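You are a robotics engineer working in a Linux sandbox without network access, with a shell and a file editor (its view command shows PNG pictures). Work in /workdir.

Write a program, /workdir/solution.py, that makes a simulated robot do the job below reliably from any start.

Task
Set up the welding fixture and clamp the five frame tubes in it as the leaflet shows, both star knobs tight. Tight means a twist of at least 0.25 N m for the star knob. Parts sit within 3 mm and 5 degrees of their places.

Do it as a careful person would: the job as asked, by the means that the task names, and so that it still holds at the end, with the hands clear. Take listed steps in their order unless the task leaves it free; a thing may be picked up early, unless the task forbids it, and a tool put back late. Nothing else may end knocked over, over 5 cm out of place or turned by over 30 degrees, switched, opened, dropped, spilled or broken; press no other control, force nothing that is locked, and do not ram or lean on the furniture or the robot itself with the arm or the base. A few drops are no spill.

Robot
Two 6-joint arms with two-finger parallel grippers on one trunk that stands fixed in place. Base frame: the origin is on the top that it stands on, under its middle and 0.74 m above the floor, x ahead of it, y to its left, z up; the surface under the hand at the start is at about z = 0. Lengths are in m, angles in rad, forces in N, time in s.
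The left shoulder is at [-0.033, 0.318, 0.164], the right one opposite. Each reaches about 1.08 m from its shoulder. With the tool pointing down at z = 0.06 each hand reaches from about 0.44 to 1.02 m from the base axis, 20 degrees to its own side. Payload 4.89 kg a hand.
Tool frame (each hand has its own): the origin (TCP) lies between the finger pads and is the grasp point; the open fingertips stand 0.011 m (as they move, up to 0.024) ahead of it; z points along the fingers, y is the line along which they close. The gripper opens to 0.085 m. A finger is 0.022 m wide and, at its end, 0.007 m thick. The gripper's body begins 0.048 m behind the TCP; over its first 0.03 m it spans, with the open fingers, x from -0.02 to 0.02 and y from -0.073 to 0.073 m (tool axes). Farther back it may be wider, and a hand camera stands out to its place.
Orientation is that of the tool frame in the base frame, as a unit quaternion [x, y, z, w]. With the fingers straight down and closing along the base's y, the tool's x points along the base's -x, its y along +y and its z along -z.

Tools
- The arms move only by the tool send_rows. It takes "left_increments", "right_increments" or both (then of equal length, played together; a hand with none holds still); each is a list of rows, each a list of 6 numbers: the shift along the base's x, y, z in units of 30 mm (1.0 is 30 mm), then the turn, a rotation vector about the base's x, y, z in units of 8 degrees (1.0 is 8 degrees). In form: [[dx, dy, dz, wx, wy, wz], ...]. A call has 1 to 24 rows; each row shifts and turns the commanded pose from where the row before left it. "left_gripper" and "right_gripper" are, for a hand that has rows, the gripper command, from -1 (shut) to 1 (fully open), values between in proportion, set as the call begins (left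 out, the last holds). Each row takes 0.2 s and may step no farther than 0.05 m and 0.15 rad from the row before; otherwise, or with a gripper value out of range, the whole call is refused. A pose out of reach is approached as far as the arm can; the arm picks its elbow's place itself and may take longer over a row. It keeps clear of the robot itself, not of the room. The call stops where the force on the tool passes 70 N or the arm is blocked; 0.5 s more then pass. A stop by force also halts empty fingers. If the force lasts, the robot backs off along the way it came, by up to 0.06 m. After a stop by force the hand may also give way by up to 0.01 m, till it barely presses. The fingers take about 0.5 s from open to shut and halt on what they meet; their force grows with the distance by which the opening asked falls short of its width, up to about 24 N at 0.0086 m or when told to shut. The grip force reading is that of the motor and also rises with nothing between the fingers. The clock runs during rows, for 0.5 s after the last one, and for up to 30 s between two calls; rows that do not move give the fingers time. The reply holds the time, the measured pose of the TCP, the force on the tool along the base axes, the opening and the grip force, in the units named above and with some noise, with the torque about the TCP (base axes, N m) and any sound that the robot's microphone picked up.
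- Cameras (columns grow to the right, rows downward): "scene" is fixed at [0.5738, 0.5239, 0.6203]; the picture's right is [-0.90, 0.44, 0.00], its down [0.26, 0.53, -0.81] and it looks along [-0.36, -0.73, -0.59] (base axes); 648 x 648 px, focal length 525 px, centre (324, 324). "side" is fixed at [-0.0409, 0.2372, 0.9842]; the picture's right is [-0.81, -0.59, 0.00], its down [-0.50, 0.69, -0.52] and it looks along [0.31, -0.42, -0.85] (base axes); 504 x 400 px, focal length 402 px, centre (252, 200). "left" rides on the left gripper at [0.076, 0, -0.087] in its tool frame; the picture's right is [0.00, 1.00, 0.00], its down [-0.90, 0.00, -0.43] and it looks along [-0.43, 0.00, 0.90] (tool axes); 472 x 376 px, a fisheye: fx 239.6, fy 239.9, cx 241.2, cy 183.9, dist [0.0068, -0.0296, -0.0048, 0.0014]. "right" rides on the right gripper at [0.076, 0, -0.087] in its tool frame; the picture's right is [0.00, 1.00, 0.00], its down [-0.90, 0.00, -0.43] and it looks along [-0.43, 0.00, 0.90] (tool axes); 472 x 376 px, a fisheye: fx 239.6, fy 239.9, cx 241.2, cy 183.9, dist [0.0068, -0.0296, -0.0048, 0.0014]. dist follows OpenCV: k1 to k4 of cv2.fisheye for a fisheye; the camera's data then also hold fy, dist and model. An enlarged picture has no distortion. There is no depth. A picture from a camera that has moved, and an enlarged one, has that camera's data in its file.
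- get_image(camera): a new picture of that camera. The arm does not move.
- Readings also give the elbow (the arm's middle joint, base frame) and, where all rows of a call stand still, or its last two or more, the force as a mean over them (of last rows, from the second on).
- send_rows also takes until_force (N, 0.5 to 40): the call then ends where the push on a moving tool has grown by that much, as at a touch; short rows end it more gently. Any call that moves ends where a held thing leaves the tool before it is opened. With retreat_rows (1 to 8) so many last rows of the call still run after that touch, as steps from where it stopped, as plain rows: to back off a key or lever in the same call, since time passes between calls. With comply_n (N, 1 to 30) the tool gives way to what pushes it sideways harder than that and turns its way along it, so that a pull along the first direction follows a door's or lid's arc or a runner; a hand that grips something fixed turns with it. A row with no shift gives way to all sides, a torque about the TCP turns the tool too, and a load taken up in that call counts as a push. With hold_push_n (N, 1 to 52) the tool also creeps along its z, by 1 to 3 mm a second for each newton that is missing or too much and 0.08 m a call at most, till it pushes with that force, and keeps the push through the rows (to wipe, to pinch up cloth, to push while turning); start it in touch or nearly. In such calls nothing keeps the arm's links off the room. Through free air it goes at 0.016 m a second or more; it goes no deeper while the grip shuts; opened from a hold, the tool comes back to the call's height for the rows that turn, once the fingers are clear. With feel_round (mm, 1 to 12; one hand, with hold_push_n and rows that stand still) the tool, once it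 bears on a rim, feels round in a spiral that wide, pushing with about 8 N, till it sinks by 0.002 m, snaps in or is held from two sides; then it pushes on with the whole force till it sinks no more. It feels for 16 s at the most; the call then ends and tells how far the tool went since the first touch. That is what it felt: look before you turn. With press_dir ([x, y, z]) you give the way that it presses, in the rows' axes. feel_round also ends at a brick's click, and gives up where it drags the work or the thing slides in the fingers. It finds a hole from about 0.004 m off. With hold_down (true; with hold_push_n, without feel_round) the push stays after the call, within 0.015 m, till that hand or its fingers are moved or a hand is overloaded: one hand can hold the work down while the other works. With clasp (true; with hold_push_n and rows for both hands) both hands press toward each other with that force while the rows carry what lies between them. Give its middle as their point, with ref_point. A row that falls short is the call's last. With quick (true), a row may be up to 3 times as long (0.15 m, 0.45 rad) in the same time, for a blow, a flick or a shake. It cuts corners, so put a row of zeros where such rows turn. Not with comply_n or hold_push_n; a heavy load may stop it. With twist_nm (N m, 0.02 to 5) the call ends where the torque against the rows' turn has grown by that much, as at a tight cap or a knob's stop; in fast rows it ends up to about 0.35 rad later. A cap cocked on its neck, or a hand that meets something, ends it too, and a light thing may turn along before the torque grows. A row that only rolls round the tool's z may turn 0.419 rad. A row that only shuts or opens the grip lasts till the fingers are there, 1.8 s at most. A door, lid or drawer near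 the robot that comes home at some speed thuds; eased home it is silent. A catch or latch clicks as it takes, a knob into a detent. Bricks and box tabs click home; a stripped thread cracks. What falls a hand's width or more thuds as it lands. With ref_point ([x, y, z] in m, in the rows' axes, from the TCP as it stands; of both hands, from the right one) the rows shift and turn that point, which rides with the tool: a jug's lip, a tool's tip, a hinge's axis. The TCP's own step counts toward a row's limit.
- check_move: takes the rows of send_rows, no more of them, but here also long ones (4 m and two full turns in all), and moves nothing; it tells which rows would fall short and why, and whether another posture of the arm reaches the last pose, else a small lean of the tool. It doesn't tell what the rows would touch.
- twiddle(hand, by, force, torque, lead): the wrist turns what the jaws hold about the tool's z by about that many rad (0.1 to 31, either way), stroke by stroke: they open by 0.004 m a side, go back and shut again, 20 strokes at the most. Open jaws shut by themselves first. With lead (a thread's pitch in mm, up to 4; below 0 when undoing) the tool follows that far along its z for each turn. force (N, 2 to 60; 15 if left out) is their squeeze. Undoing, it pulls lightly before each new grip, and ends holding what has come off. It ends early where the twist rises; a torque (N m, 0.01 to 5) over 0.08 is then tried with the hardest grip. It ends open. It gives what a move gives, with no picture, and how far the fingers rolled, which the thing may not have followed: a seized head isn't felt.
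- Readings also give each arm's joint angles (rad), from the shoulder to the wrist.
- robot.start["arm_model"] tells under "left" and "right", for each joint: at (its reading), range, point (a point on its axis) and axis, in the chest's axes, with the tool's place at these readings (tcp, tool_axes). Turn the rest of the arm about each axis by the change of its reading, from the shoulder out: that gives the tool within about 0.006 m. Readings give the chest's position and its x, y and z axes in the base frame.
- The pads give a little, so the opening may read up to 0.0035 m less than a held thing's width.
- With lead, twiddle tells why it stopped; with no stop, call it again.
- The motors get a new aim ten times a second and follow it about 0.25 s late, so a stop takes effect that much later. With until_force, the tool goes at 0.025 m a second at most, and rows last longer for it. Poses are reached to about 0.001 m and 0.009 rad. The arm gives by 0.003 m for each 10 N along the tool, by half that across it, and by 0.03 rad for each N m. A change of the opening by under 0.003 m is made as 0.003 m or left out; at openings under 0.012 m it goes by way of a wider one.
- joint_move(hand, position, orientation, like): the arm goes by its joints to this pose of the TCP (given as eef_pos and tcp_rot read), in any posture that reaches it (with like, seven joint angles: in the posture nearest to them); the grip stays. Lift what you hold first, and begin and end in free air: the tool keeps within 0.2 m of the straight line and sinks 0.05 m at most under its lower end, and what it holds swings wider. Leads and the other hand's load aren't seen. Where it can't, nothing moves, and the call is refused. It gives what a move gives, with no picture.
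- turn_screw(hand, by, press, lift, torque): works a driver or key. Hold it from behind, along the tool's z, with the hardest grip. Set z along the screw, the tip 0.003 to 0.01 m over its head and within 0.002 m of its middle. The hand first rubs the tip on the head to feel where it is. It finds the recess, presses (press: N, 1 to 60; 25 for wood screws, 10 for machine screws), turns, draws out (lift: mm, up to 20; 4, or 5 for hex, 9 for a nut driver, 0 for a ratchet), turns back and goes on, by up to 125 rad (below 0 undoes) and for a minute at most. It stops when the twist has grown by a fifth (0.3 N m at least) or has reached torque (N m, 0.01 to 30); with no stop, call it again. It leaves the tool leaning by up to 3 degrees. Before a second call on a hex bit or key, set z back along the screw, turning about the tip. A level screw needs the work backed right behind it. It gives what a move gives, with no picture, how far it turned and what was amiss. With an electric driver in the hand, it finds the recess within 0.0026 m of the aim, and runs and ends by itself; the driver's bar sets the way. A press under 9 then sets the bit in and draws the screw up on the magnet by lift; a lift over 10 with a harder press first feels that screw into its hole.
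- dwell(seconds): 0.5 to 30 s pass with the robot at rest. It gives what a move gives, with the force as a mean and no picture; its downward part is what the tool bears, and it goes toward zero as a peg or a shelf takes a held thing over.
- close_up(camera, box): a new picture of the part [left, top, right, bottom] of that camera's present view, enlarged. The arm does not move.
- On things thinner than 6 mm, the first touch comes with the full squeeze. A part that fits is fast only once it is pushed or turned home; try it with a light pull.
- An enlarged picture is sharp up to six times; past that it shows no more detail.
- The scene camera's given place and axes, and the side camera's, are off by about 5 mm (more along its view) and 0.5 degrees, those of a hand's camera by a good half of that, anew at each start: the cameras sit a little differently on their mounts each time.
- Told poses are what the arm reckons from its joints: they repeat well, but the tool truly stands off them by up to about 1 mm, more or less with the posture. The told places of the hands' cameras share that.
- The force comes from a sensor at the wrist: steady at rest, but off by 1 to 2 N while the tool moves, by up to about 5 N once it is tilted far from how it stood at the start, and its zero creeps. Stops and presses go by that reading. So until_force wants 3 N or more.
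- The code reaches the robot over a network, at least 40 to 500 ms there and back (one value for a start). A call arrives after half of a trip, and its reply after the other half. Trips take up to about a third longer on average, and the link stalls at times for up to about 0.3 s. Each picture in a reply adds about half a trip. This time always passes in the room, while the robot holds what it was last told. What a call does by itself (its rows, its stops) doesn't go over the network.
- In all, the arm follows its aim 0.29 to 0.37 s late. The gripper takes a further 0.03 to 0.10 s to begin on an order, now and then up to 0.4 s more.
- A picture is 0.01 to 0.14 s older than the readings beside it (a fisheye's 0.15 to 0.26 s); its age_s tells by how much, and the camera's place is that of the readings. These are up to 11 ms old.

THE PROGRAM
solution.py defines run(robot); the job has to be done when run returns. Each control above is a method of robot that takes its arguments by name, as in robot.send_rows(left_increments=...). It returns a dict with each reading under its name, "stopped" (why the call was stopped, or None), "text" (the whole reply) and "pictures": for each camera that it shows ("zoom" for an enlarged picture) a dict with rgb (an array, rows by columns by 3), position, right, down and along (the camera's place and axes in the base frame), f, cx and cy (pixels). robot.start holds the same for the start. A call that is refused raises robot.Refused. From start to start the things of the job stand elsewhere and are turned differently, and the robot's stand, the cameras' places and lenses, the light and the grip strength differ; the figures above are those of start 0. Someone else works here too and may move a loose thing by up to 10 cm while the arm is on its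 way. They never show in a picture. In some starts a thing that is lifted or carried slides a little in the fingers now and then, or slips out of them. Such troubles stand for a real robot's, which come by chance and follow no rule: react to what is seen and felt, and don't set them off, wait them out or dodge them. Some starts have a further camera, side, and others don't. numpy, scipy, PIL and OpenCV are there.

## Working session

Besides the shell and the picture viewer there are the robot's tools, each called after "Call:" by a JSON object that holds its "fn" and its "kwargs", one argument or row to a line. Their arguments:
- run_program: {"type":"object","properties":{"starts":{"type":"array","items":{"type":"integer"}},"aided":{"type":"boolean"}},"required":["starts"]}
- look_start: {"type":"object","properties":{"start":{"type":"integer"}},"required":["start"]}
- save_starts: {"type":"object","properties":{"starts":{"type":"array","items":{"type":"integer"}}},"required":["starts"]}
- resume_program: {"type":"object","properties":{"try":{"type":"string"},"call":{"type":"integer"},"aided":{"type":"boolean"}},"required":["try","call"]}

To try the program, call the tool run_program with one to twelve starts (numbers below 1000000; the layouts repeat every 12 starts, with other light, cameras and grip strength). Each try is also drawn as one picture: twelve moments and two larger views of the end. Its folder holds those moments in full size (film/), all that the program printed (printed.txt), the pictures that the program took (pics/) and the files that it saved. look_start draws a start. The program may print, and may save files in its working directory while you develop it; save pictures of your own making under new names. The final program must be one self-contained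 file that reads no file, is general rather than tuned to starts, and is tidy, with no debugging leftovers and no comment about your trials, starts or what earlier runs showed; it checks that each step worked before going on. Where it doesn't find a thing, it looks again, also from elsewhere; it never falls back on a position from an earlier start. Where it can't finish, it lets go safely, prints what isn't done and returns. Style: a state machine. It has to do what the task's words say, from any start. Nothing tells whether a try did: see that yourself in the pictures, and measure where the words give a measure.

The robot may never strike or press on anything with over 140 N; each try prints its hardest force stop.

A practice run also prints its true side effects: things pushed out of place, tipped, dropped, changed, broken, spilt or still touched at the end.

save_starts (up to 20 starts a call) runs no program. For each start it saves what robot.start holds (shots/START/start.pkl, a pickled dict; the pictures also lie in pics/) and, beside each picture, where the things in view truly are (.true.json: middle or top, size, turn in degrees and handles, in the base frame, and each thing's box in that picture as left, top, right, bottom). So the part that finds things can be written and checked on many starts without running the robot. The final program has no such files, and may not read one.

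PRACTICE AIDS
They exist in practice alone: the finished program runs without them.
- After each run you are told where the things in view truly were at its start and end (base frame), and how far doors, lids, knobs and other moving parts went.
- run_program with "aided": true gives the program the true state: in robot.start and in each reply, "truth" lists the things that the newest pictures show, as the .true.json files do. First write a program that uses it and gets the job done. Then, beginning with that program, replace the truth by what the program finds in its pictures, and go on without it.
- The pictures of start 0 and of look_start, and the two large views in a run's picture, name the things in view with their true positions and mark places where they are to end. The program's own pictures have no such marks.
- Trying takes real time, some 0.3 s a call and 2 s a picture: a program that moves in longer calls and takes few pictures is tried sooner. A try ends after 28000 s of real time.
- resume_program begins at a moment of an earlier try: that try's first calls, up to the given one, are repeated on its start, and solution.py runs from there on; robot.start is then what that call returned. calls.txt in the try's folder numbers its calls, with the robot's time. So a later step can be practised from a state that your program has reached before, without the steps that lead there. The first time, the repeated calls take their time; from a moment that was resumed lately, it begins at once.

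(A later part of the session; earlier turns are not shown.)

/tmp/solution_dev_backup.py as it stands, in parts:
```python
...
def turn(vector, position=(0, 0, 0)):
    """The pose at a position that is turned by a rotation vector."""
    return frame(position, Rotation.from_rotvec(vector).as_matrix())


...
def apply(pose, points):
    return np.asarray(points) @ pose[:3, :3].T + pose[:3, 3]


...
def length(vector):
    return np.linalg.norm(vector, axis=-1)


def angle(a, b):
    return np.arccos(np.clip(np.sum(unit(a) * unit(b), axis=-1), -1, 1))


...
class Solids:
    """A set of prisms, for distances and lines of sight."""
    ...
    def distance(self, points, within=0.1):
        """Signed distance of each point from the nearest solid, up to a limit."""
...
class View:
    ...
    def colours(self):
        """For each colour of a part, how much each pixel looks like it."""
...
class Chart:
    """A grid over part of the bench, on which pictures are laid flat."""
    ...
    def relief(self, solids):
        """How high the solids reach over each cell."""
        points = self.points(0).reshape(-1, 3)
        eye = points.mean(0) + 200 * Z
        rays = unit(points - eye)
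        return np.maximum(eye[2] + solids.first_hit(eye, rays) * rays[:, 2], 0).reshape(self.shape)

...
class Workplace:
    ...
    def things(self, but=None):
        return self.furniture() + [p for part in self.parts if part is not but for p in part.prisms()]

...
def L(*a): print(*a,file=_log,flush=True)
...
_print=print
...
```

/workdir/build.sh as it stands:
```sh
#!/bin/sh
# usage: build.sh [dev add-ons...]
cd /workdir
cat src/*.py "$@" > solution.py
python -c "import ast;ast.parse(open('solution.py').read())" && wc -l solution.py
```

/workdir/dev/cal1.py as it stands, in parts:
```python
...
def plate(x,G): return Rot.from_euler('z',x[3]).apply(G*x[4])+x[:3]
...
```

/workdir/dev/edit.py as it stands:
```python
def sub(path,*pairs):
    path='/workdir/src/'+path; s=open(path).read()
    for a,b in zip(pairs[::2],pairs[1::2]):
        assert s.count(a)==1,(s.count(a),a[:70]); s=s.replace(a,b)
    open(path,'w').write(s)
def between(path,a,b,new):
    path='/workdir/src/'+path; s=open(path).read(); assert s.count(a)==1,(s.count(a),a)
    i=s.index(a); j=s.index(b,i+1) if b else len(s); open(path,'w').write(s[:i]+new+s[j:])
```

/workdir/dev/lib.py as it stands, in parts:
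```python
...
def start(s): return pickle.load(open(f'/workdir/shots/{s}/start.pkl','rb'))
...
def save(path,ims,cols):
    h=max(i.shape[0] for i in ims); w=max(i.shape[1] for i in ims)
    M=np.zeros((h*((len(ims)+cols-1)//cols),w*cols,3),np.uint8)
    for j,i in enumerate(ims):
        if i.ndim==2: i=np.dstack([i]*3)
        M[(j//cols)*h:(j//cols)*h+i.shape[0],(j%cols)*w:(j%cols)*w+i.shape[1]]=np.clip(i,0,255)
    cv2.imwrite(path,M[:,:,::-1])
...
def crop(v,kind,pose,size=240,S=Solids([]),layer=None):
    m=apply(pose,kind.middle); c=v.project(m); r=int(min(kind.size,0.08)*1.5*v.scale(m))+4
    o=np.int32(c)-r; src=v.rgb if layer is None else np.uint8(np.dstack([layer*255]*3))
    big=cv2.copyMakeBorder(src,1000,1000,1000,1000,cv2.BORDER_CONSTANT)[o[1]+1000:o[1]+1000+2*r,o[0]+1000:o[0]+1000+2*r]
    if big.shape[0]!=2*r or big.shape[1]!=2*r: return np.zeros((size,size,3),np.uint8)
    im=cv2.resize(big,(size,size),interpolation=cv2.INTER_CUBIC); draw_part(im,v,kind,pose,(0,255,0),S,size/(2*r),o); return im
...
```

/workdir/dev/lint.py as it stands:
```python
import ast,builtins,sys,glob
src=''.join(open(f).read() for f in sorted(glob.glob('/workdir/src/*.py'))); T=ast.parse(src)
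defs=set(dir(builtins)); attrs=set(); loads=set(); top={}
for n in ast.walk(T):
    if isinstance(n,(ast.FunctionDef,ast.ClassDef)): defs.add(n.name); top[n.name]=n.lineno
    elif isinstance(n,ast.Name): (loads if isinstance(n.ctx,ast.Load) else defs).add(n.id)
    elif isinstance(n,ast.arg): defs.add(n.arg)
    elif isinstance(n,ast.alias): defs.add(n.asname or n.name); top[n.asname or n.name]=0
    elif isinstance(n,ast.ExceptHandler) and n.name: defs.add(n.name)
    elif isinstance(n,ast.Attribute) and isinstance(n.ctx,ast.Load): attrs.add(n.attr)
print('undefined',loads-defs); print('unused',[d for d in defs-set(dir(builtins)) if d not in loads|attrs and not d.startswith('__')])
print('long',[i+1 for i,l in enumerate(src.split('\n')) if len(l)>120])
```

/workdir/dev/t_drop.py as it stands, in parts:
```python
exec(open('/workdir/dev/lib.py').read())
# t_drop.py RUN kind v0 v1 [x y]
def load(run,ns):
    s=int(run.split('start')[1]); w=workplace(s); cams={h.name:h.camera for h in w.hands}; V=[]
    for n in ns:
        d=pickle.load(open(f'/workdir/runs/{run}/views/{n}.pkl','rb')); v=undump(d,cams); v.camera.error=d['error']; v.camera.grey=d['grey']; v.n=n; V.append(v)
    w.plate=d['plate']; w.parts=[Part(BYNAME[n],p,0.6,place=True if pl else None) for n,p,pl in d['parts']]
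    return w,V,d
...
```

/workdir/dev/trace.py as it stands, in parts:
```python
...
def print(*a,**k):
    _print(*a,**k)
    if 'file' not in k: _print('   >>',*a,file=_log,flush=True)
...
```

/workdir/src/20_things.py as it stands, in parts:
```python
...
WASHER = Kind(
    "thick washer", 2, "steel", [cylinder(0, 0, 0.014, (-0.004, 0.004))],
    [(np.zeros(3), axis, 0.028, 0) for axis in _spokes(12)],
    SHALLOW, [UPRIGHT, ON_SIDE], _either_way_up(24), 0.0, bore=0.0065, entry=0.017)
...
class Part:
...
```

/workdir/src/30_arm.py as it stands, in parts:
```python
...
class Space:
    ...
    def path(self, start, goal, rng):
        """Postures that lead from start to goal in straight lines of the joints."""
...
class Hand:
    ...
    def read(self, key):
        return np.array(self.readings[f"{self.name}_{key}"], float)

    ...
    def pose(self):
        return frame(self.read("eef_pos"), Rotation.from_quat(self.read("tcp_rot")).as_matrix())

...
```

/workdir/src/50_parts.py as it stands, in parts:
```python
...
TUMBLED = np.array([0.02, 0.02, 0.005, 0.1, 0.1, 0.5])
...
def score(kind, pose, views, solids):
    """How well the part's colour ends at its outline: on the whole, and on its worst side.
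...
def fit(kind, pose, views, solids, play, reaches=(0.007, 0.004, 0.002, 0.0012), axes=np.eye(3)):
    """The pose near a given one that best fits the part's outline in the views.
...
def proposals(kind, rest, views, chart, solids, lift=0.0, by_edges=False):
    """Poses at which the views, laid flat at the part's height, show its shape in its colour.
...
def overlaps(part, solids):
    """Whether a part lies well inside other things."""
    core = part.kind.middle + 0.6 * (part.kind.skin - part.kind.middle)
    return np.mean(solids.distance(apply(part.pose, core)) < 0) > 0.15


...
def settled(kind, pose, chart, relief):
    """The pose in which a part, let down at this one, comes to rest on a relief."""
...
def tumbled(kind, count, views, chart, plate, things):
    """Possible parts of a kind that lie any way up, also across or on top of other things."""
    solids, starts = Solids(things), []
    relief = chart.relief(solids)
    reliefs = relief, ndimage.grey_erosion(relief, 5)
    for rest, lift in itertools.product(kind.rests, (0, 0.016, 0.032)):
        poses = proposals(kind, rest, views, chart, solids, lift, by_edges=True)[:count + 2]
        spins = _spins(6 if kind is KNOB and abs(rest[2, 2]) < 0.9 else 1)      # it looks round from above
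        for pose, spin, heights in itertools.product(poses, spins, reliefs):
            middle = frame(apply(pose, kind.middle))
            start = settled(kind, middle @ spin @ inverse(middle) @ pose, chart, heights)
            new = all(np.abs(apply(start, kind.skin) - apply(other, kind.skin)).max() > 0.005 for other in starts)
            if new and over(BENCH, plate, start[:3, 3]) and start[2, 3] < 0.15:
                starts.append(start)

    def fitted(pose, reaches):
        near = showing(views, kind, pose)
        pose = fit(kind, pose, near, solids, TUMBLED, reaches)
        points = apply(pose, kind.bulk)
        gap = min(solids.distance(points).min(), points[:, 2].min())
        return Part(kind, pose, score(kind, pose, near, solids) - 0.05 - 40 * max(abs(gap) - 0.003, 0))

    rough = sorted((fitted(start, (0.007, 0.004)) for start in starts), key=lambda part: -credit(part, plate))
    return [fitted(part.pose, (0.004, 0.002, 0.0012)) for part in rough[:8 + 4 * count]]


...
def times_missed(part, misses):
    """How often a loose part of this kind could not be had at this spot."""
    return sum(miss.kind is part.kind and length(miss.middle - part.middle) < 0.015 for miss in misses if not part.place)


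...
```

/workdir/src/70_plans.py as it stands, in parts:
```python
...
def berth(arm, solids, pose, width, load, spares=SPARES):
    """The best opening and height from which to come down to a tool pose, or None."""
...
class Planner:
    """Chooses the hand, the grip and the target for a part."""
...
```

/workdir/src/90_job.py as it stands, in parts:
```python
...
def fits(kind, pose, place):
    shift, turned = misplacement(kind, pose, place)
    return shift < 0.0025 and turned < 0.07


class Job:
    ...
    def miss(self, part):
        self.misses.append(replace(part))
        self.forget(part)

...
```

```bash
cd /workdir && python - <<'EOF'
import sys; sys.path.insert(0,'/workdir/dev')
from edit import *
sub('50_parts.py',
'''    return sum(miss.kind is part.kind and length(miss.middle - part.middle) < 0.015 for miss in misses if not part.place)
''',
'''    near = [miss for miss in misses if miss.kind is part.kind and length(miss.middle - part.middle) < 0.015]
    return 0 if part.place else len(near)
''')
EOF
cat > dev/dragger.py <<'EOF'

# ---- development only: make some parts count as ungraspable so that they are dragged
_best=Planner.best; _dr={'n':0,'on':None,'rng':None}; _da=draw_along
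_PD={'corner block':0.15,'long tube':0.25,'short tube':0.25,'stop pin':0.2,'clamp bar':0.3,'thick washer':0.4,'star knob':0.3}
def _best2(pl,parts,places,hands):
    if _dr['rng'] is None: _dr['rng']=np.random.default_rng(int(_J.robot.start['pictures']['scene']['rgb'].sum())+1)
    k=parts[0].kind
    if _dr['on'] is k:
        if parts[0] in _J.fresh: _dr['on']=None
        return None
    if _dr['n']<5 and parts[0] not in _J.fresh and _dr['rng'].random()<_PD[k.name]:
        _dr['n']+=1; _dr['on']=k; return None
    return _best(pl,parts,places,hands)
Planner.best=_best2
_tg=Planner.tug
def _tg2(pl,part):
    t0=time.process_time(); t=_tg(pl,part)
    _print(f'TUG {part.kind.name} at',np.round(part.middle,3),'NONE' if t is None else f'{t.hand.name} way {np.round(t.way[:2],3)} tilt {np.degrees(angle(t.berth.pose[:3,2],-Z)):.0f}',f'{time.process_time()-t0:.0f}s call',_calls[0])
    L('   >> TUG',part.kind.name,part.middle,t and t.way); return t
Planner.tug=_tg2
EOF
./build.sh && python dev/lint.py; cat dev/t_drop.py; cat dev/lib.py | head -60
```

```text
2485 solution.py
undefined set()
unused ['_']
long []
exec(open('/workdir/dev/lib.py').read())
# t_drop.py RUN kind v0 v1 [x y]
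def load(run,ns):
    s=int(run.split('start')[1]); w=workplace(s); cams={h.name:h.camera for h in w.hands}; V=[]
    for n in ns:
        d=pickle.load(open(f'/workdir/runs/{run}/views/{n}.pkl','rb')); v=undump(d,cams); v.camera.error=d['error']; v.camera.grey=d['grey']; v.n=n; V.append(v)
    w.plate=d['plate']; w.parts=[Part(BYNAME[n],p,0.6,place=True if pl else None) for n,p,pl in d['parts']]
    return w,V,d
if __name__=='__main__':
    w,V,d=load(sys.argv[1],range(int(sys.argv[3]),int(sys.argv[4])+1)); kind=[k for k in KINDS if sys.argv[2] in k.name][0]
    spot=np.array([float(a) for a in sys.argv[5:7]]) if len(sys.argv)>5 else d['lost'][1][:2]; reach=0.2+kind.size
    chart=Chart(spot-reach,spot+reach,w.plate); F=[]
    for f in (lying,tumbled):
        t=time.time(); found=sorted(f(kind,1,V,chart,w.plate,w.things()),key=lambda p:-p.score); F+=found
        print(f.__name__,len(found),f'{time.time()-t:.1f}s')
        for p in found[:3]: print(f'   {p.score:.2f}',np.round(p.middle,4),np.round(p.pose[2,:3],2),'overlap',overlaps(p,Solids(w.things())))
    print([(t['centre'],t['tilt']) for t in d.get('truth',[]) if t['name']==kind.name])
    p=max(F,key=lambda p:p.score)
    save('/workdir/v/fits.png',[crop(v,kind,p.pose,300,Solids(w.things())) for v in V],min(4,len(V)))
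import pickle,glob,json,sys,time
exec(''.join(open(f).read() for f in sorted(glob.glob('/workdir/src/*.py'))))
np.set_printoptions(precision=4,suppress=True,linewidth=200)
YC=[-.34,-.44,-.09,-.04,-.54,-.14,-.44,-.54,-.44,-.54,-.44,-.04]
def start(s): return pickle.load(open(f'/workdir/shots/{s}/start.pkl','rb'))
def workplace(s):
    class R: start=globals()['start'](s%12)
    w=Workplace(R); w.plate=frame((.405,YC[s%12],.04)); return w
class NoCam: error=np.eye(4); name='fixed'
def fixed_view(p): return View(p,NoCam,np.eye(4),np.zeros((1,4)),[])
def draw_prisms(im,view,prisms,col=(0,255,0),sc=1):
    for p in prisms:
        a,b=p.ring(-p.half[2]),p.ring(p.half[2])
        segs=[(a[i-1],a[i]) for i in range(len(a))]+[(b[i-1],b[i]) for i in range(len(a))]+[(a[i],b[i]) for i in range(0,len(a),max(1,len(a)//4))]
        for u,v in segs:
            P=np.linspace(u,v,12); ok=apply(inverse(view.pose),P)[:,2]>0.03
            if ok.sum()>1:
                uv=view.project(P[ok])*sc-0.5
                cv2.polylines(im,[np.int32(np.clip(uv,-1e4,1e4)*16)],False,col,1,cv2.LINE_AA,4)
def save(path,ims,cols):
    h=max(i.shape[0] for i in ims); w=max(i.shape[1] for i in ims)
    M=np.zeros((h*((len(ims)+cols-1)//cols),w*cols,3),np.uint8)
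    for j,i in enumerate(ims):
        if i.ndim==2: i=np.dstack([i]*3)
        M[(j//cols)*h:(j//cols)*h+i.shape[0],(j%cols)*w:(j%cols)*w+i.shape[1]]=np.clip(i,0,255)
    cv2.imwrite(path,M[:,:,::-1])
def undump(d,cams):
    R=d['told']
    p=dict(rgb=d['rgb'],position=R[:3,3],right=R[:3,0],down=R[:3,1],along=R[:3,2],f=d['f'],cx=d['c'][0],cy=d['c'][1])
    v=View(p,cams[d['name']],d['tool'],np.zeros((1,4)),[Prism(*a) for a in d['arms']]); v.balls=d['balls']; return v
def load_survey(path):
    s=int(path.rstrip('/').split('start')[1]); D=pickle.load(open(path+'/survey.pkl','rb')); w=workplace(s)
    cams={h.name:h.camera for h in w.hands}
    for n,c in cams.items(): c.error=D['error'][n]
    w.plate=D['plate']
    return w,{k:[undump(d,cams) for d in v] for k,v in D['cal'].items()},[undump(d,cams) for d in D['survey']],[undump(d,cams) for d in D['search']]
def truth(s):
    out=[]
    for f in sorted(glob.glob(f'/workdir/shots/{s%12}/pics/*.true.json')):
        for t in json.load(open(f))['things']:
            if not any(t['name']==o['name'] and length(np.subtract(t['centre'],o['centre']))<0.005 for o in out): out.append(t)
    return out
def draw_part(im,v,kind,pose,col=(0,255,0),S=Solids([]),sc=1,off=(0,0)):
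    pts,nor=visible_outline(v,kind,pose,S)
    for q in (v.project(apply(pose,pts))-PIXEL_MIDDLE+0.5-off)*sc: cv2.circle(im,(int(q[0]),int(q[1])),1 if sc>1 else 0,col,-1)
def crop(v,kind,pose,size=240,S=Solids([]),layer=None):
    m=apply(pose,kind.middle); c=v.project(m); r=int(min(kind.size,0.08)*1.5*v.scale(m))+4
    o=np.int32(c)-r; src=v.rgb if layer is None else np.uint8(np.dstack([layer*255]*3))
    big=cv2.copyMakeBorder(src,1000,1000,1000,1000,cv2.BORDER_CONSTANT)[o[1]+1000:o[1]+1000+2*r,o[0]+1000:o[0]+1000+2*r]
    if big.shape[0]!=2*r or big.shape[1]!=2*r: return np.zeros((size,size,3),np.uint8)
    im=cv2.resize(big,(size,size),interpolation=cv2.INTER_CUBIC); draw_part(im,v,kind,pose,(0,255,0),S,size/(2*r),o); return im
BYNAME={k.name:k for k in KINDS}
```

```bash
cd /workdir && export OMP_NUM_THREADS=1 && (for a in "020_start50 washer 110 113" "020_start49 washer 127 130" "020_start51 washer 107 110"; do echo "== $a"; python dev/t_drop.py $a; done > /tmp/a.txt 2>&1 &) ; for a in "020_start57 washer 127 130" "020_start59 washer 124 127" "020_start59 washer 128 131" "020_start52 washer 128 131"; do echo "== $a"; python dev/t_drop.py $a; done; sleep 5; cat /tmp/a.txt
```

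```text
== 020_start57 washer 127 130
lying 4 0.8s
   0.71 [ 0.3957 -0.4392  0.044 ] [0. 0. 1.] overlap False
   0.07 [ 0.3888 -0.3531  0.044 ] [0. 0. 1.] overlap False
   0.07 [ 0.2975 -0.4461  0.044 ] [0. 0. 1.] overlap False
tumbled 12 4.0s
   0.80 [ 0.4068 -0.6143  0.0786] [-0.01  0.01  1.  ] overlap True
   0.66 [ 0.3956 -0.4391  0.0436] [-0.02  0.01  1.  ] overlap False
   0.55 [ 0.3953 -0.4381  0.0505] [ 0.02 -0.76  0.65] overlap False
[([0.406, -0.615, 0.079], 0)]
== 020_start59 washer 124 127
lying 4 1.0s
   0.57 [ 0.3613 -0.1497  0.044 ] [0. 0. 1.] overlap False
   0.03 [ 0.4286 -0.2234  0.044 ] [0. 0. 1.] overlap False
   0.03 [ 0.3894 -0.2251  0.044 ] [0. 0. 1.] overlap False
tumbled 12 4.3s
   0.85 [0.4071 0.0361 0.0763] [ 0.   -0.01  1.  ] overlap True
   0.55 [ 0.3613 -0.1499  0.0412] [0.01 0.02 1.  ] overlap True
   0.55 [ 0.3613 -0.1499  0.0413] [0.01 0.02 1.  ] overlap True
[([0.359, -0.151, 0.044], 180)]
== 020_start59 washer 128 131
lying 4 0.9s
   0.58 [ 0.361  -0.1498  0.044 ] [0. 0. 1.] overlap False
   0.05 [ 0.2974 -0.1342  0.044 ] [0. 0. 1.] overlap False
   0.05 [0.2987 0.0502 0.044 ] [0. 0. 1.] overlap False
tumbled 12 3.8s
   0.87 [0.4069 0.0359 0.0772] [0.03 0.   1.  ] overlap True
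   0.56 [ 0.3609 -0.1497  0.0419] [ 0.01 -0.    1.  ] overlap True
   0.39 [0.4105 0.0296 0.0964] [0.02 0.   1.  ] overlap False
[([0.359, -0.151, 0.044], 180)]
== 020_start52 washer 128 131
lying 4 0.8s
   0.07 [ 0.2952 -0.4419  0.044 ] [0. 0. 1.] overlap False
   0.05 [ 0.2953 -0.4877  0.044 ] [0. 0. 1.] overlap False
   -0.01 [ 0.3778 -0.4571  0.044 ] [0. 0. 1.] overlap False
tumbled 12 4.1s
   0.23 [ 0.4519 -0.475   0.0785] [0.02 0.99 0.17] overlap True
   0.21 [ 0.2766 -0.3068  0.0231] [ 0.   -0.02  1.  ] overlap False
   0.17 [ 0.2786 -0.3062  0.0197] [-0.02  0.61  0.79] overlap True
[([0.405, -0.615, 0.079], 0)]
== 020_start50 washer 110 113
lying 4 0.7s
   0.05 [ 0.3852 -0.2793  0.044 ] [0. 0. 1.] overlap False
   0.04 [ 0.4263 -0.2788  0.044 ] [0. 0. 1.] overlap False
   0.01 [ 0.3918 -0.4031  0.004 ] [0. 0. 1.] overlap False
tumbled 12 3.6s
   0.66 [ 0.3907 -0.401   0.0142] [-0.  1.  0.] overlap False
   0.24 [ 0.3301 -0.2281  0.0779] [0. 1. 0.] overlap False
   0.21 [ 0.3419 -0.2485  0.0745] [-0.07  0.98  0.18] overlap False
[([0.39, -0.4, 0.014], 90)]
== 020_start49 washer 127 130
lying 4 0.8s
   0.74 [ 0.3694 -0.2234  0.004 ] [0. 0. 1.] overlap False
   0.09 [ 0.2975 -0.4289  0.044 ] [0. 0. 1.] overlap False
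   0.03 [ 0.5136 -0.3758  0.044 ] [0. 0. 1.] overlap False
tumbled 12 3.9s
   0.43 [ 0.3697 -0.2227  0.0077] [0.01 0.69 0.72] overlap False
   0.28 [ 0.4648 -0.4018  0.0821] [-0.  1.  0.] overlap False
   0.24 [ 0.3741 -0.214   0.0258] [0.01 0.02 1.  ] overlap False
[([0.227, -0.852, 0.004], 0)]
== 020_start51 washer 107 110
lying 4 0.8s
   0.68 [0.3636 0.1766 0.004 ] [0. 0. 1.] overlap False
   0.05 [0.4242 0.1482 0.044 ] [0. 0. 1.] overlap False
   0.03 [0.3846 0.1478 0.044 ] [0. 0. 1.] overlap False
tumbled 12 4.1s
   0.64 [0.3637 0.1766 0.0037] [0.02 0.02 1.  ] overlap False
   0.49 [0.3638 0.1784 0.0063] [0.01 0.56 0.83] overlap False
   0.22 [0.3388 0.011  0.083 ] [0.08 1.   0.  ] overlap False
[([0.405, -0.115, 0.079], 0)]
```

```bash
cd /workdir && export OMP_NUM_THREADS=1 && cat dev/sv.py && python dev/sv.py 020_start52 472 2 128 129 130 131; grep -n "washer" runs/020_start52/trace.txt | tail -20; tail -5 runs/020_start52/printed.txt
```

```text
exec(open('/workdir/dev/t_drop.py').read().split("if __name__")[0])
# sv.py RUN size cols view...
run=sys.argv[1]; size=int(sys.argv[2]); ims=[]
F=pickle.load(open(f'/workdir/runs/{run}/fits.pkl','rb'))
for n in map(int,sys.argv[4:]):
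    w,(v,),d=load(run,[n]); im=v.rgb.copy()
    if d['held']: draw_part(im,v,BYNAME[d['held'][0]],v.tool@d['held'][1],(255,0,0))
    for m,k,p in F:
        if m==n: draw_part(im,v,BYNAME[k],p,(0,255,0))
    im=cv2.resize(im,(size,size),interpolation=cv2.INTER_AREA); cv2.putText(im,f"{n} {d['state']}",(4,14),0,0.5,(255,255,0),1); ims.append(im)
save('/workdir/v/fits.png',ims,int(sys.argv[3]))
598:   plan right thick washer [ 0.316 -1.093  0.004] -> step 8, thick washer 1 of 2 cost 0.4 tilt 0/0
600:   inspect v122 thick washer score 0.94/0.74 at [ 0.316 -1.093  0.004] truth_err [1.1 0.2 0. ] tilt 0
601:   plan right thick washer [ 0.316 -1.093  0.004] -> step 8, thick washer 1 of 2 cost 0.3 tilt 0/0
604:   approach v123 thick washer score 0.93/0.74 at [ 0.316 -1.093  0.004] truth_err [1.1 0.3 0. ] tilt 0
624:   verify v125 thick washer score 0.85/0.00 at [ 0.405 -0.615  0.078] truth_err [ 0.5 -0.3 -0.6] tilt 0
626:   plan right thick washer [ 0.15  -0.19   0.004] -> step 8, thick washer 2 of 2 cost 3.4 tilt 15/15
628:   inspect v126 thick washer score 0.97/0.84 at [ 0.15  -0.192  0.004] 
629:   plan right thick washer [ 0.15  -0.192  0.004] -> step 8, thick washer 2 of 2 cost 3.3 tilt 15/15
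632:   approach v127 thick washer score 0.71/0.84 at [ 0.15  -0.192  0.004] 
640:   >> DROP thick washer [ 0.3457 -0.3122  0.0962]
654:   >> No thick washer is known.
659:   >> No thick washer is known.
664:   >> No thick washer is known.
669:   >> No thick washer is known.
674:   >> No thick washer is known.
677:   >> Not done: step 8, thick washer 2 of 2; step 9, star knob 1 of 2; step 9, star knob 2 of 2
No thick washer is known.
No thick washer is known.
No thick washer is known.
Not done: step 8, thick washer 2 of 2; step 9, star knob 1 of 2; step 9, star knob 2 of 2
real 2970s cpu 351s troubles 7 mem 307
```

View /workdir/v/fits.png

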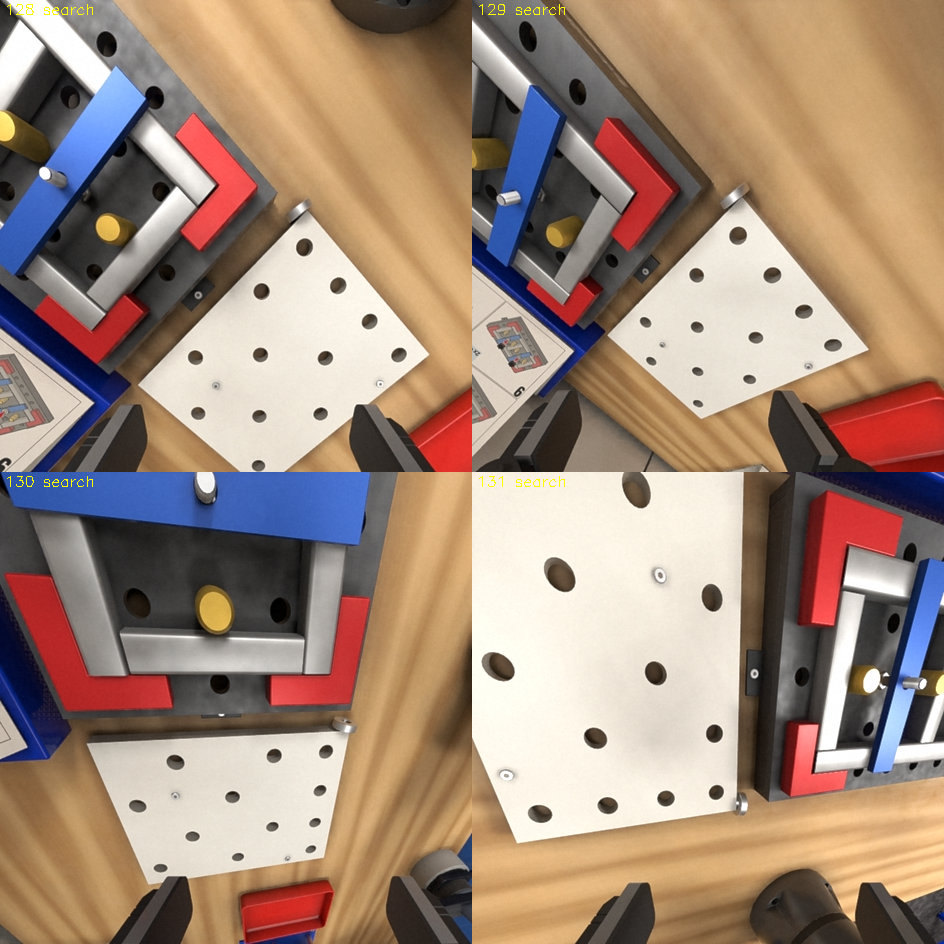

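```bash
cd /workdir && export OMP_NUM_THREADS=1 && cat > /tmp/t.py <<'EOF'
exec(open('/workdir/dev/t_drop.py').read().split("if __name__")[0])
w,V,d=load('020_start52',range(128,132)); kind=WASHER; S=Solids(w.things())
print(w.plate[:3,3])
best=[]
for x in (0.27,0.274,0.278):
  for y in (-0.32,-0.316,-0.312):
    for lean in (0,.2,-.2):
      p=turn(X*(np.pi/2+lean),(x,y,0.014)); p=fit(kind,p,V,S,TUMBLED,(0.004,0.002,0.0012)); best.append((score(kind,p,V,S),p))
best.sort(key=lambda b:-b[0])
for s,p in best[:4]: print(round(s,2),p[:3,3],p[:3,2],S.distance(apply(p,kind.bulk)).min(),overlaps(Part(kind,p),S))
save('/workdir/v/fits.png',[crop(v,kind,best[0][1],240,S) for v in V]+[crop(v,kind,best[0][1],240,S,v.colours['steel']) for v in V],4)
spot=d['lost'][1][:2]; chart=Chart(spot-.21,spot+.21,w.plate)
for lift in (0,.016):
  for p in proposals(kind,kind.rests[1],V,chart,S,lift,True)[:6]: print(lift,p[:3,3],p[:3,2])
EOF
python /tmp/t.py
```

```text
[ 0.4047 -0.5393  0.04  ]
0.64 [ 0.2729 -0.3135  0.0143] [-0.146  -0.9697 -0.1959] -0.0030080305471892888 True
0.63 [ 0.2715 -0.3179  0.0149] [-0.1156 -0.9746  0.1916] 0.0020799478670273375 False
0.63 [ 0.2707 -0.3155  0.0143] [-0.1306 -0.9914 -0.0066] 0.0003364975341830778 False
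0.63 [ 0.271  -0.3134  0.0146] [-0.1152 -0.9748 -0.1909] -0.003256787061616334 True
0 [ 0.2776 -0.3121  0.014 ] [ 0.4794 -0.8776  0.    ]
0 [ 0.2996 -0.5101  0.054 ] [ 0.9975 -0.0707  0.    ]
0 [ 0.3236 -0.3921  0.054 ] [ 0.9975 -0.0707  0.    ]
0 [ 0.2836 -0.4861  0.054 ] [ 0.9975 -0.0707  0.    ]
0 [ 0.4736 -0.3921  0.054 ] [ 0.9975 -0.0707  0.    ]
0 [ 0.3336 -0.5081  0.054 ] [ 0.9975 -0.0707  0.    ]
0.016 [ 0.5256 -0.4481  0.054 ] [ 0.9975 -0.0707  0.    ]
0.016 [ 0.3096 -0.5081  0.054 ] [ 0.9975 -0.0707  0.    ]
0.016 [ 0.4736 -0.1481  0.032 ] [ 0.9975 -0.0707  0.    ]
0.016 [ 0.4596 -0.4781  0.054 ] [ 0. -1.  0.]
0.016 [ 0.3596 -0.5181  0.054 ] [ 0. -1.  0.]
0.016 [ 0.4056 -0.3041  0.032 ] [ 0. -1.  0.]
```

View /workdir/v/fits.png

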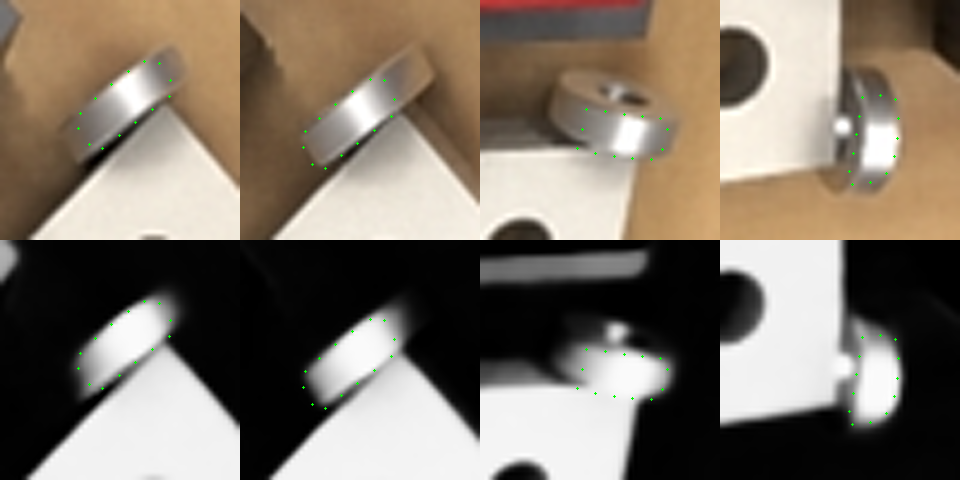

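```bash
cd /workdir && export OMP_NUM_THREADS=1 && python - <<'EOF'
import sys; sys.path.insert(0,'/workdir/dev')
from edit import *
sub('50_parts.py',
'''    reliefs = relief, ndimage.grey_erosion(relief, 5)
''',
'''    reliefs = [ndimage.grey_erosion(relief, size) for size in (1, 5, 9)]
''')
EOF
for a in "020_start52 washer 128 131" "020_start50 washer 110 113" "017_start32 knob 140 143" "020_start57 washer 127 130"; do echo "== $a"; python dev/t_drop.py $a; done; grep -n "def relief" -A12 src/40_sight.py
```

```text
== 020_start52 washer 128 131
lying 4 0.7s
   0.07 [ 0.2952 -0.4419  0.044 ] [0. 0. 1.] overlap False
   0.05 [ 0.2953 -0.4877  0.044 ] [0. 0. 1.] overlap False
   -0.01 [ 0.3778 -0.4571  0.044 ] [0. 0. 1.] overlap False
tumbled 12 4.5s
   0.23 [ 0.4519 -0.475   0.0785] [0.02 0.99 0.17] overlap True
   0.21 [ 0.2766 -0.3068  0.0231] [ 0.   -0.02  1.  ] overlap False
   0.17 [ 0.2786 -0.3062  0.0197] [-0.02  0.61  0.79] overlap True
[([0.405, -0.615, 0.079], 0)]
== 020_start50 washer 110 113
lying 4 0.7s
   0.05 [ 0.3852 -0.2793  0.044 ] [0. 0. 1.] overlap False
   0.04 [ 0.4263 -0.2788  0.044 ] [0. 0. 1.] overlap False
   0.01 [ 0.3918 -0.4031  0.004 ] [0. 0. 1.] overlap False
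tumbled 12 3.8s
   0.66 [ 0.3907 -0.401   0.0142] [-0.  1.  0.] overlap False
   0.24 [ 0.3301 -0.2281  0.0779] [0. 1. 0.] overlap False
   0.21 [ 0.3419 -0.2485  0.0745] [-0.07  0.98  0.18] overlap False
[([0.39, -0.4, 0.014], 90)]
== 017_start32 knob 140 143
lying 4 1.2s
   0.54 [ 0.3624 -0.4095  0.062 ] [0. 0. 1.] overlap False
   0.39 [ 0.3573 -0.5503  0.062 ] [0. 0. 1.] overlap False
   0.35 [ 0.36   -0.4757  0.062 ] [0. 0. 1.] overlap False
tumbled 12 24.4s
   0.58 [ 0.3722 -0.4014  0.0671] [-0.29 -0.13  0.95] overlap False
   0.52 [ 0.368  -0.409   0.0601] [-0.55  0.34 -0.77] overlap False
   0.45 [ 0.4147 -0.7335  0.0208] [-0.01  0.83  0.56] overlap False
[]
== 020_start57 washer 127 130
lying 4 0.9s
   0.71 [ 0.3957 -0.4392  0.044 ] [0. 0. 1.] overlap False
   0.07 [ 0.3888 -0.3531  0.044 ] [0. 0. 1.] overlap False
   0.07 [ 0.2975 -0.4461  0.044 ] [0. 0. 1.] overlap False
tumbled 12 4.4s
   0.82 [ 0.4067 -0.6144  0.0787] [ 0.   -0.02  1.  ] overlap True
   0.80 [ 0.4068 -0.6143  0.0786] [-0.01  0.01  1.  ] overlap True
   0.66 [ 0.3956 -0.4391  0.0436] [-0.02  0.01  1.  ] overlap False
[([0.406, -0.615, 0.079], 0)]
185:    def relief(self, solids):
186-        """How high the solids reach over each cell."""
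187-        points = self.points(0).reshape(-1, 3)
188-        eye = points.mean(0) + 200 * Z
189-        rays = unit(points - eye)
190-        return np.maximum(eye[2] + solids.first_hit(eye, rays) * rays[:, 2], 0).reshape(self.shape)
191-
192-    def covers(self, point):
193-        return np.all((point[:2] > self.xy[0, 0] + 0.04) & (point[:2] < self.xy[-1, -1] - 0.04))
194-
195-    def cells(self, points):
196-        cells = np.rint((points[..., :2] - self.xy[0, 0]) / self.PITCH).astype(int)
197-        return tuple(np.moveaxis(np.clip(cells, 0, np.subtract(self.shape, 1)), -1, 0))
```

```bash
cd /workdir && export OMP_NUM_THREADS=1 && cat > /tmp/t.py <<'EOF'
exec(open('/workdir/dev/t_drop.py').read().split("if __name__")[0])
w,V,d=load('020_start52',range(128,132)); kind=WASHER; S=Solids(w.things())
spot=d['lost'][1][:2]; chart=Chart(spot-.21,spot+.21,w.plate); rel=chart.relief(S)
p0=proposals(kind,kind.rests[1],V,chart,S,0,True)[0]
for name,p in [('raw',p0)]+[(s,settled(kind,p0,chart,ndimage.grey_erosion(rel,s))) for s in (1,5,9,13)]:
    print(name,p[:3,3],p[:3,2])
    for r in ((0.007,0.004),(0.004,0.002,0.0012),(0.004,0.002,0.0012)):
        p=fit(kind,p,V,S,TUMBLED,r); print('    ',round(score(kind,p,V,S),2),p[:3,3],p[:3,2],S.distance(apply(p,kind.bulk)).min())
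EOF
python /tmp/t.py
```

```text
raw [ 0.2776 -0.3121  0.014 ] [ 0.4794 -0.8776  0.    ]
     0.49 [ 0.2761 -0.3125  0.0155] [ 0.6094 -0.7928 -0.0044] -0.008228245105027008
     0.53 [ 0.2753 -0.3134  0.0166] [ 0.5943 -0.8041 -0.0137] -0.008363716760733678
     0.48 [ 0.2759 -0.3126  0.0171] [ 0.5896 -0.8075 -0.0189] -0.008249294154814976
1 [ 0.2776 -0.3121  0.0317] [ 0.4794 -0.8776  0.    ]
     0.26 [ 0.2773 -0.312   0.0288] [ 0.5634 -0.8262  0.0051] -0.0029803938083722567
     0.29 [ 0.2778 -0.3118  0.0257] [ 0.5565 -0.8308  0.0073] -0.004374189849788074
     0.48 [ 0.2773 -0.3123  0.0218] [ 0.556  -0.8312  0.0044] -0.006563701742679701
5 [ 0.2776 -0.3121  0.0208] [ 0.2671 -0.8797  0.3934]
     0.33 [ 0.2794 -0.3076  0.0211] [ 0.6291 -0.6715  0.3916] -0.008156058790480801
     0.36 [ 0.2788 -0.307   0.0242] [ 0.7616 -0.5295  0.3737] -0.007412486521243938
     0.31 [ 0.2776 -0.3067  0.024 ] [ 0.8117 -0.4674  0.3504] -0.007683349178492999
9 [ 0.2776 -0.3121  0.0142] [ 0.2924 -0.8416  0.4541]
     0.31 [ 0.2783 -0.3069  0.0147] [ 0.4916 -0.7305  0.474 ] -0.008692797495204222
     0.32 [ 0.2785 -0.3043  0.0137] [ 0.4607 -0.7554  0.466 ] -0.008730764472851696
     0.31 [ 0.2775 -0.3026  0.0123] [ 0.3736 -0.8018  0.4664] -0.008900447043571975
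13 [ 0.2776 -0.3121  0.0137] [ 0.4794 -0.8776  0.    ]
     0.46 [ 0.2761 -0.3125  0.0154] [ 0.6333 -0.7739 -0.0037] -0.008100459001294144
     0.52 [ 0.2752 -0.313   0.0158] [ 0.5835 -0.812  -0.0133] -0.008483333571172445
     0.47 [ 0.2761 -0.3126  0.0162] [ 0.6028 -0.7977 -0.0192] -0.008846587504116547
```

```bash
cd /workdir && python - <<'EOF'
import sys; sys.path.insert(0,'/workdir/dev')
from edit import *
sub('50_parts.py',
'''    reliefs = [ndimage.grey_erosion(relief, size) for size in (1, 5, 9)]
''',
'''    reliefs = relief, ndimage.grey_erosion(relief, 5)
''')
EOF
cat dev/stop_early.py dev/opt2.py
```

```text
_ch=Job.choose
def choose(j):
    if j.open_places() and j.open_places()[0].step>STOP_AFTER: return None
    return _ch(j)
Job.choose=choose
cv2.setNumThreads(1)
STOP_AFTER=3
```

```bash
cd /workdir && cat > dev/opt2.py <<'EOF'
cv2.setNumThreads(1)
STOP_AFTER=3
_PD.update({'corner block':0.5,'long tube':1.0})
EOF
./build.sh dev/trace.py dev/dragger.py dev/stop_early.py dev/opt2.py
```

```text
2620 solution.py
```

Call:
{"fn": "run_program", "kwargs": {
  "starts": [60,62],
  "aided": true
}}

```text
start 60: the program ran to its end; ended at 1202 s after 507 calls; force stops 0; side effects: none; picture: runs/026_start60/film.png
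truly, at the start (base frame, m): corner block middle [0.377, 0.045, 0.022], turned -90.0 degrees; corner block middle [0.377, -0.06, 0.022], turned -90.0 degrees; corner block middle [0.638, -0.007, 0.019], turned 79.0 degrees; corner block middle [0.482, -0.06, 0.022], turned -90.0 degrees; stop pin middle [0.123, 0.025, 0.026], turned 50.0 degrees; stop pin middle [0.598, 0.095, 0.026], turned 173.0 degrees; stop pin middle [0.573, -0.061, 0.026], turned 86.0 degrees; stop pin middle [0.24, -0.19, 0.026], turned 90.0 degrees; long tube middle [0.126, -0.205, 0.013], turned -66.0 degrees; long tube middle [0.219, -0.544, 0.013], turned -83.0 degrees; short tube middle [0.312, -0.601, 0.013], turned 55.0 degrees; short tube middle [0.315, -0.865, 0.013], turned -72.0 degrees; short tube middle [0.393, -0.652, 0.013], turned -95.0 degrees; clamp bar middle [0.468, -0.649, 0.005], turned -90.0 degrees; thick washer middle [0.213, -0.759, 0.004], turned 160.0 degrees; clamp bar middle [0.597, -0.668, 0.005], turned -162.0 degrees
truly, at the end (base frame, m): corner block middle [0.33, -0.49, 0.044], turned -180.0 degrees; corner block middle [0.33, -0.19, 0.044], turned 90.0 degrees; corner block middle [0.48, -0.19, 0.044], turned 0.0 degrees; corner block middle [0.48, -0.49, 0.044], turned -90.0 degrees; stop pin middle [0.123, 0.025, 0.026], turned 50.0 degrees; stop pin middle [0.598, 0.095, 0.026], turned 173.0 degrees; stop pin middle [0.573, -0.061, 0.026], turned 86.0 degrees; stop pin middle [0.24, -0.19, 0.026], turned 90.0 degrees; long tube middle [0.33, -0.339, 0.053], turned -90.0 degrees; long tube middle [0.481, -0.339, 0.053], turned -90.0 degrees; short tube middle [0.312, -0.601, 0.013], turned 55.0 degrees; short tube middle [0.315, -0.865, 0.013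], turned -72.0 degrees; short tube middle [0.393, -0.652, 0.013], turned -95.0 degrees; clamp bar middle [0.468, -0.649, 0.005], turned -90.0 degrees; thick washer middle [0.213, -0.759, 0.004], turned 160.0 degrees; clamp bar middle [0.597, -0.668, 0.005], turned -162.0 degrees
choose: no hand can get hold of the corner block
TUG corner block at [ 0.377 -0.061  0.029] NONE 2s call 113
choose: no hand can get hold of the corner block
TUG corner block at [ 0.377 -0.061  0.029] NONE 2s call 127
choose: no hand can get hold of the corner block
TUG corner block at [ 0.636 -0.006  0.026] left way [-0.011 -0.011] tilt 0 2s call 165
TUG corner block at [ 0.631 -0.017  0.026] right way [0.011 0.011] tilt 0 2s call 187
TUG corner block at [ 0.641 -0.006  0.026] left way [0.011 0.011] tilt 0 2s call 212
carry: the left arm did not get where it was sent (stopped in row 4 (left hand): the held thing left the tool; the commanded pose is now the measured one)
choose: no hand can get hold of the corner block
TUG corner block at [0.377 0.045 0.029] NONE 1s call 338
choose: no hand can get hold of the corner block
TUG corner block at [0.377 0.044 0.029] NONE 2s call 352
choose: no hand can get hold of the long tube
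TUG long tube at [ 0.127 -0.205  0.013] left way [ 0.014 -0.006] tilt 0 2s call 391
choose: no hand can get hold of the long tube
TUG long tube at [ 0.22  -0.544  0.013] right way [ 0.029 -0.069] tilt 30 74s call 459
real 1007s cpu 206s troubles 8 mem 246

start 62: the program ran to its end; ended at 1982 s after 879 calls; force stops 0; side effects: none; picture: runs/026_start62/film.png
truly, at the start (base frame, m): corner block middle [0.105, 0.072, 0.019], turned 61.0 degrees; corner block middle [0.377, 0.19, 0.022], turned -90.0 degrees; corner block middle [0.606, 0.222, 0.019], turned 179.0 degrees; corner block middle [0.482, 0.19, 0.022], turned -90.0 degrees; stop pin middle [0.546, 0.308, 0.026], turned -165.0 degrees; stop pin middle [0.409, 0.403, 0.012], turned -3.0 degrees; stop pin middle [0.173, -0.05, 0.026], turned 58.0 degrees; stop pin middle [0.102, 0.21, 0.026], turned 62.0 degrees; long tube middle [0.231, 0.092, 0.013], turned -90.0 degrees; long tube middle [0.23, -0.262, 0.013], turned -93.0 degrees; short tube middle [0.135, -0.235, 0.013], turned 95.0 degrees; short tube middle [0.303, -0.42, 0.013], turned -102.0 degrees; short tube middle [0.4, -0.403, 0.013], turned -92.0 degrees; clamp bar middle [0.48, -0.617, 0.005], turned 1.0 degrees; thick washer middle [0.222, -0.546, 0.004], turned -104.0 degrees; clamp bar middle [0.595, -0.464, 0.005], turned 32.0 degrees
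truly, at the end (base frame, m): corner block middle [0.48, -0.24, 0.044], turned -90.0 degrees; corner block middle [0.48, 0.06, 0.044], turned 0.0 degrees; corner block middle [0.33, -0.24, 0.044], turned -180.0 degrees; corner block middle [0.33, 0.06, 0.044], turned 90.0 degrees; stop pin middle [0.546, 0.308, 0.026], turned -165.0 degrees; stop pin middle [0.409, 0.403, 0.012], turned -3.0 degrees; stop pin middle [0.173, -0.05, 0.026], turned 58.0 degrees; stop pin middle [0.102, 0.21, 0.026], turned 62.0 degrees; long tube middle [0.48, -0.089, 0.053], turned -90.0 degrees; long tube middle [0.329, -0.089, 0.053], turned -90.0 degrees; short tube middle [0.135, -0.235, 0.013], turned 95.0 degrees; short tube middle [0.303, -0.42, 0.013], turned -102.0 degrees; short tube middle [0.4, -0.403, 0.013], turned -92.0 degrees; clamp bar middle [0.48, -0.617, 0.005], turned 1.0 degrees; thick washer middle [0.222, -0.546, 0.004], turned -104.0 degrees; clamp bar middle [0.595, -0.464, 0.005], turned 32.0 degrees
inspect: the corner block does not show as it did
choose: no hand can get hold of the corner block
TUG corner block at [0.105 0.074 0.026] right way [0.015 0.   ] tilt 0 1s call 215
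TUG corner block at [0.116 0.069 0.026] left way [0.011 0.011] tilt 0 1s call 241
choose: no hand can get hold of the long tube
TUG long tube at [0.23  0.092 0.013] left way [-0.011 -0.011] tilt 0 3s call 311
TUG long tube at [0.222 0.083 0.013] right way [-0.011 -0.011] tilt 0 2s call 335
choose: no hand can get hold of the long tube
TUG long tube at [ 0.23  -0.261  0.013] left way [-0.011 -0.011] tilt 0 3s call 402
TUG long tube at [ 0.221 -0.271  0.013] left way [0.006 0.014] tilt 0 2s call 429
choose: no hand can get hold of the long tube
choose: no hand can get hold of the long tube
choose: no hand can get hold of the long tube
choose: no hand can get hold of the long tube
choose: no hand can get hold of the long tube
TUG long tube at [ 0.225 -0.26   0.013] right way [-0.011  0.011] tilt 30 3s call 828
real 1590s cpu 282s troubles 9 mem 300
```

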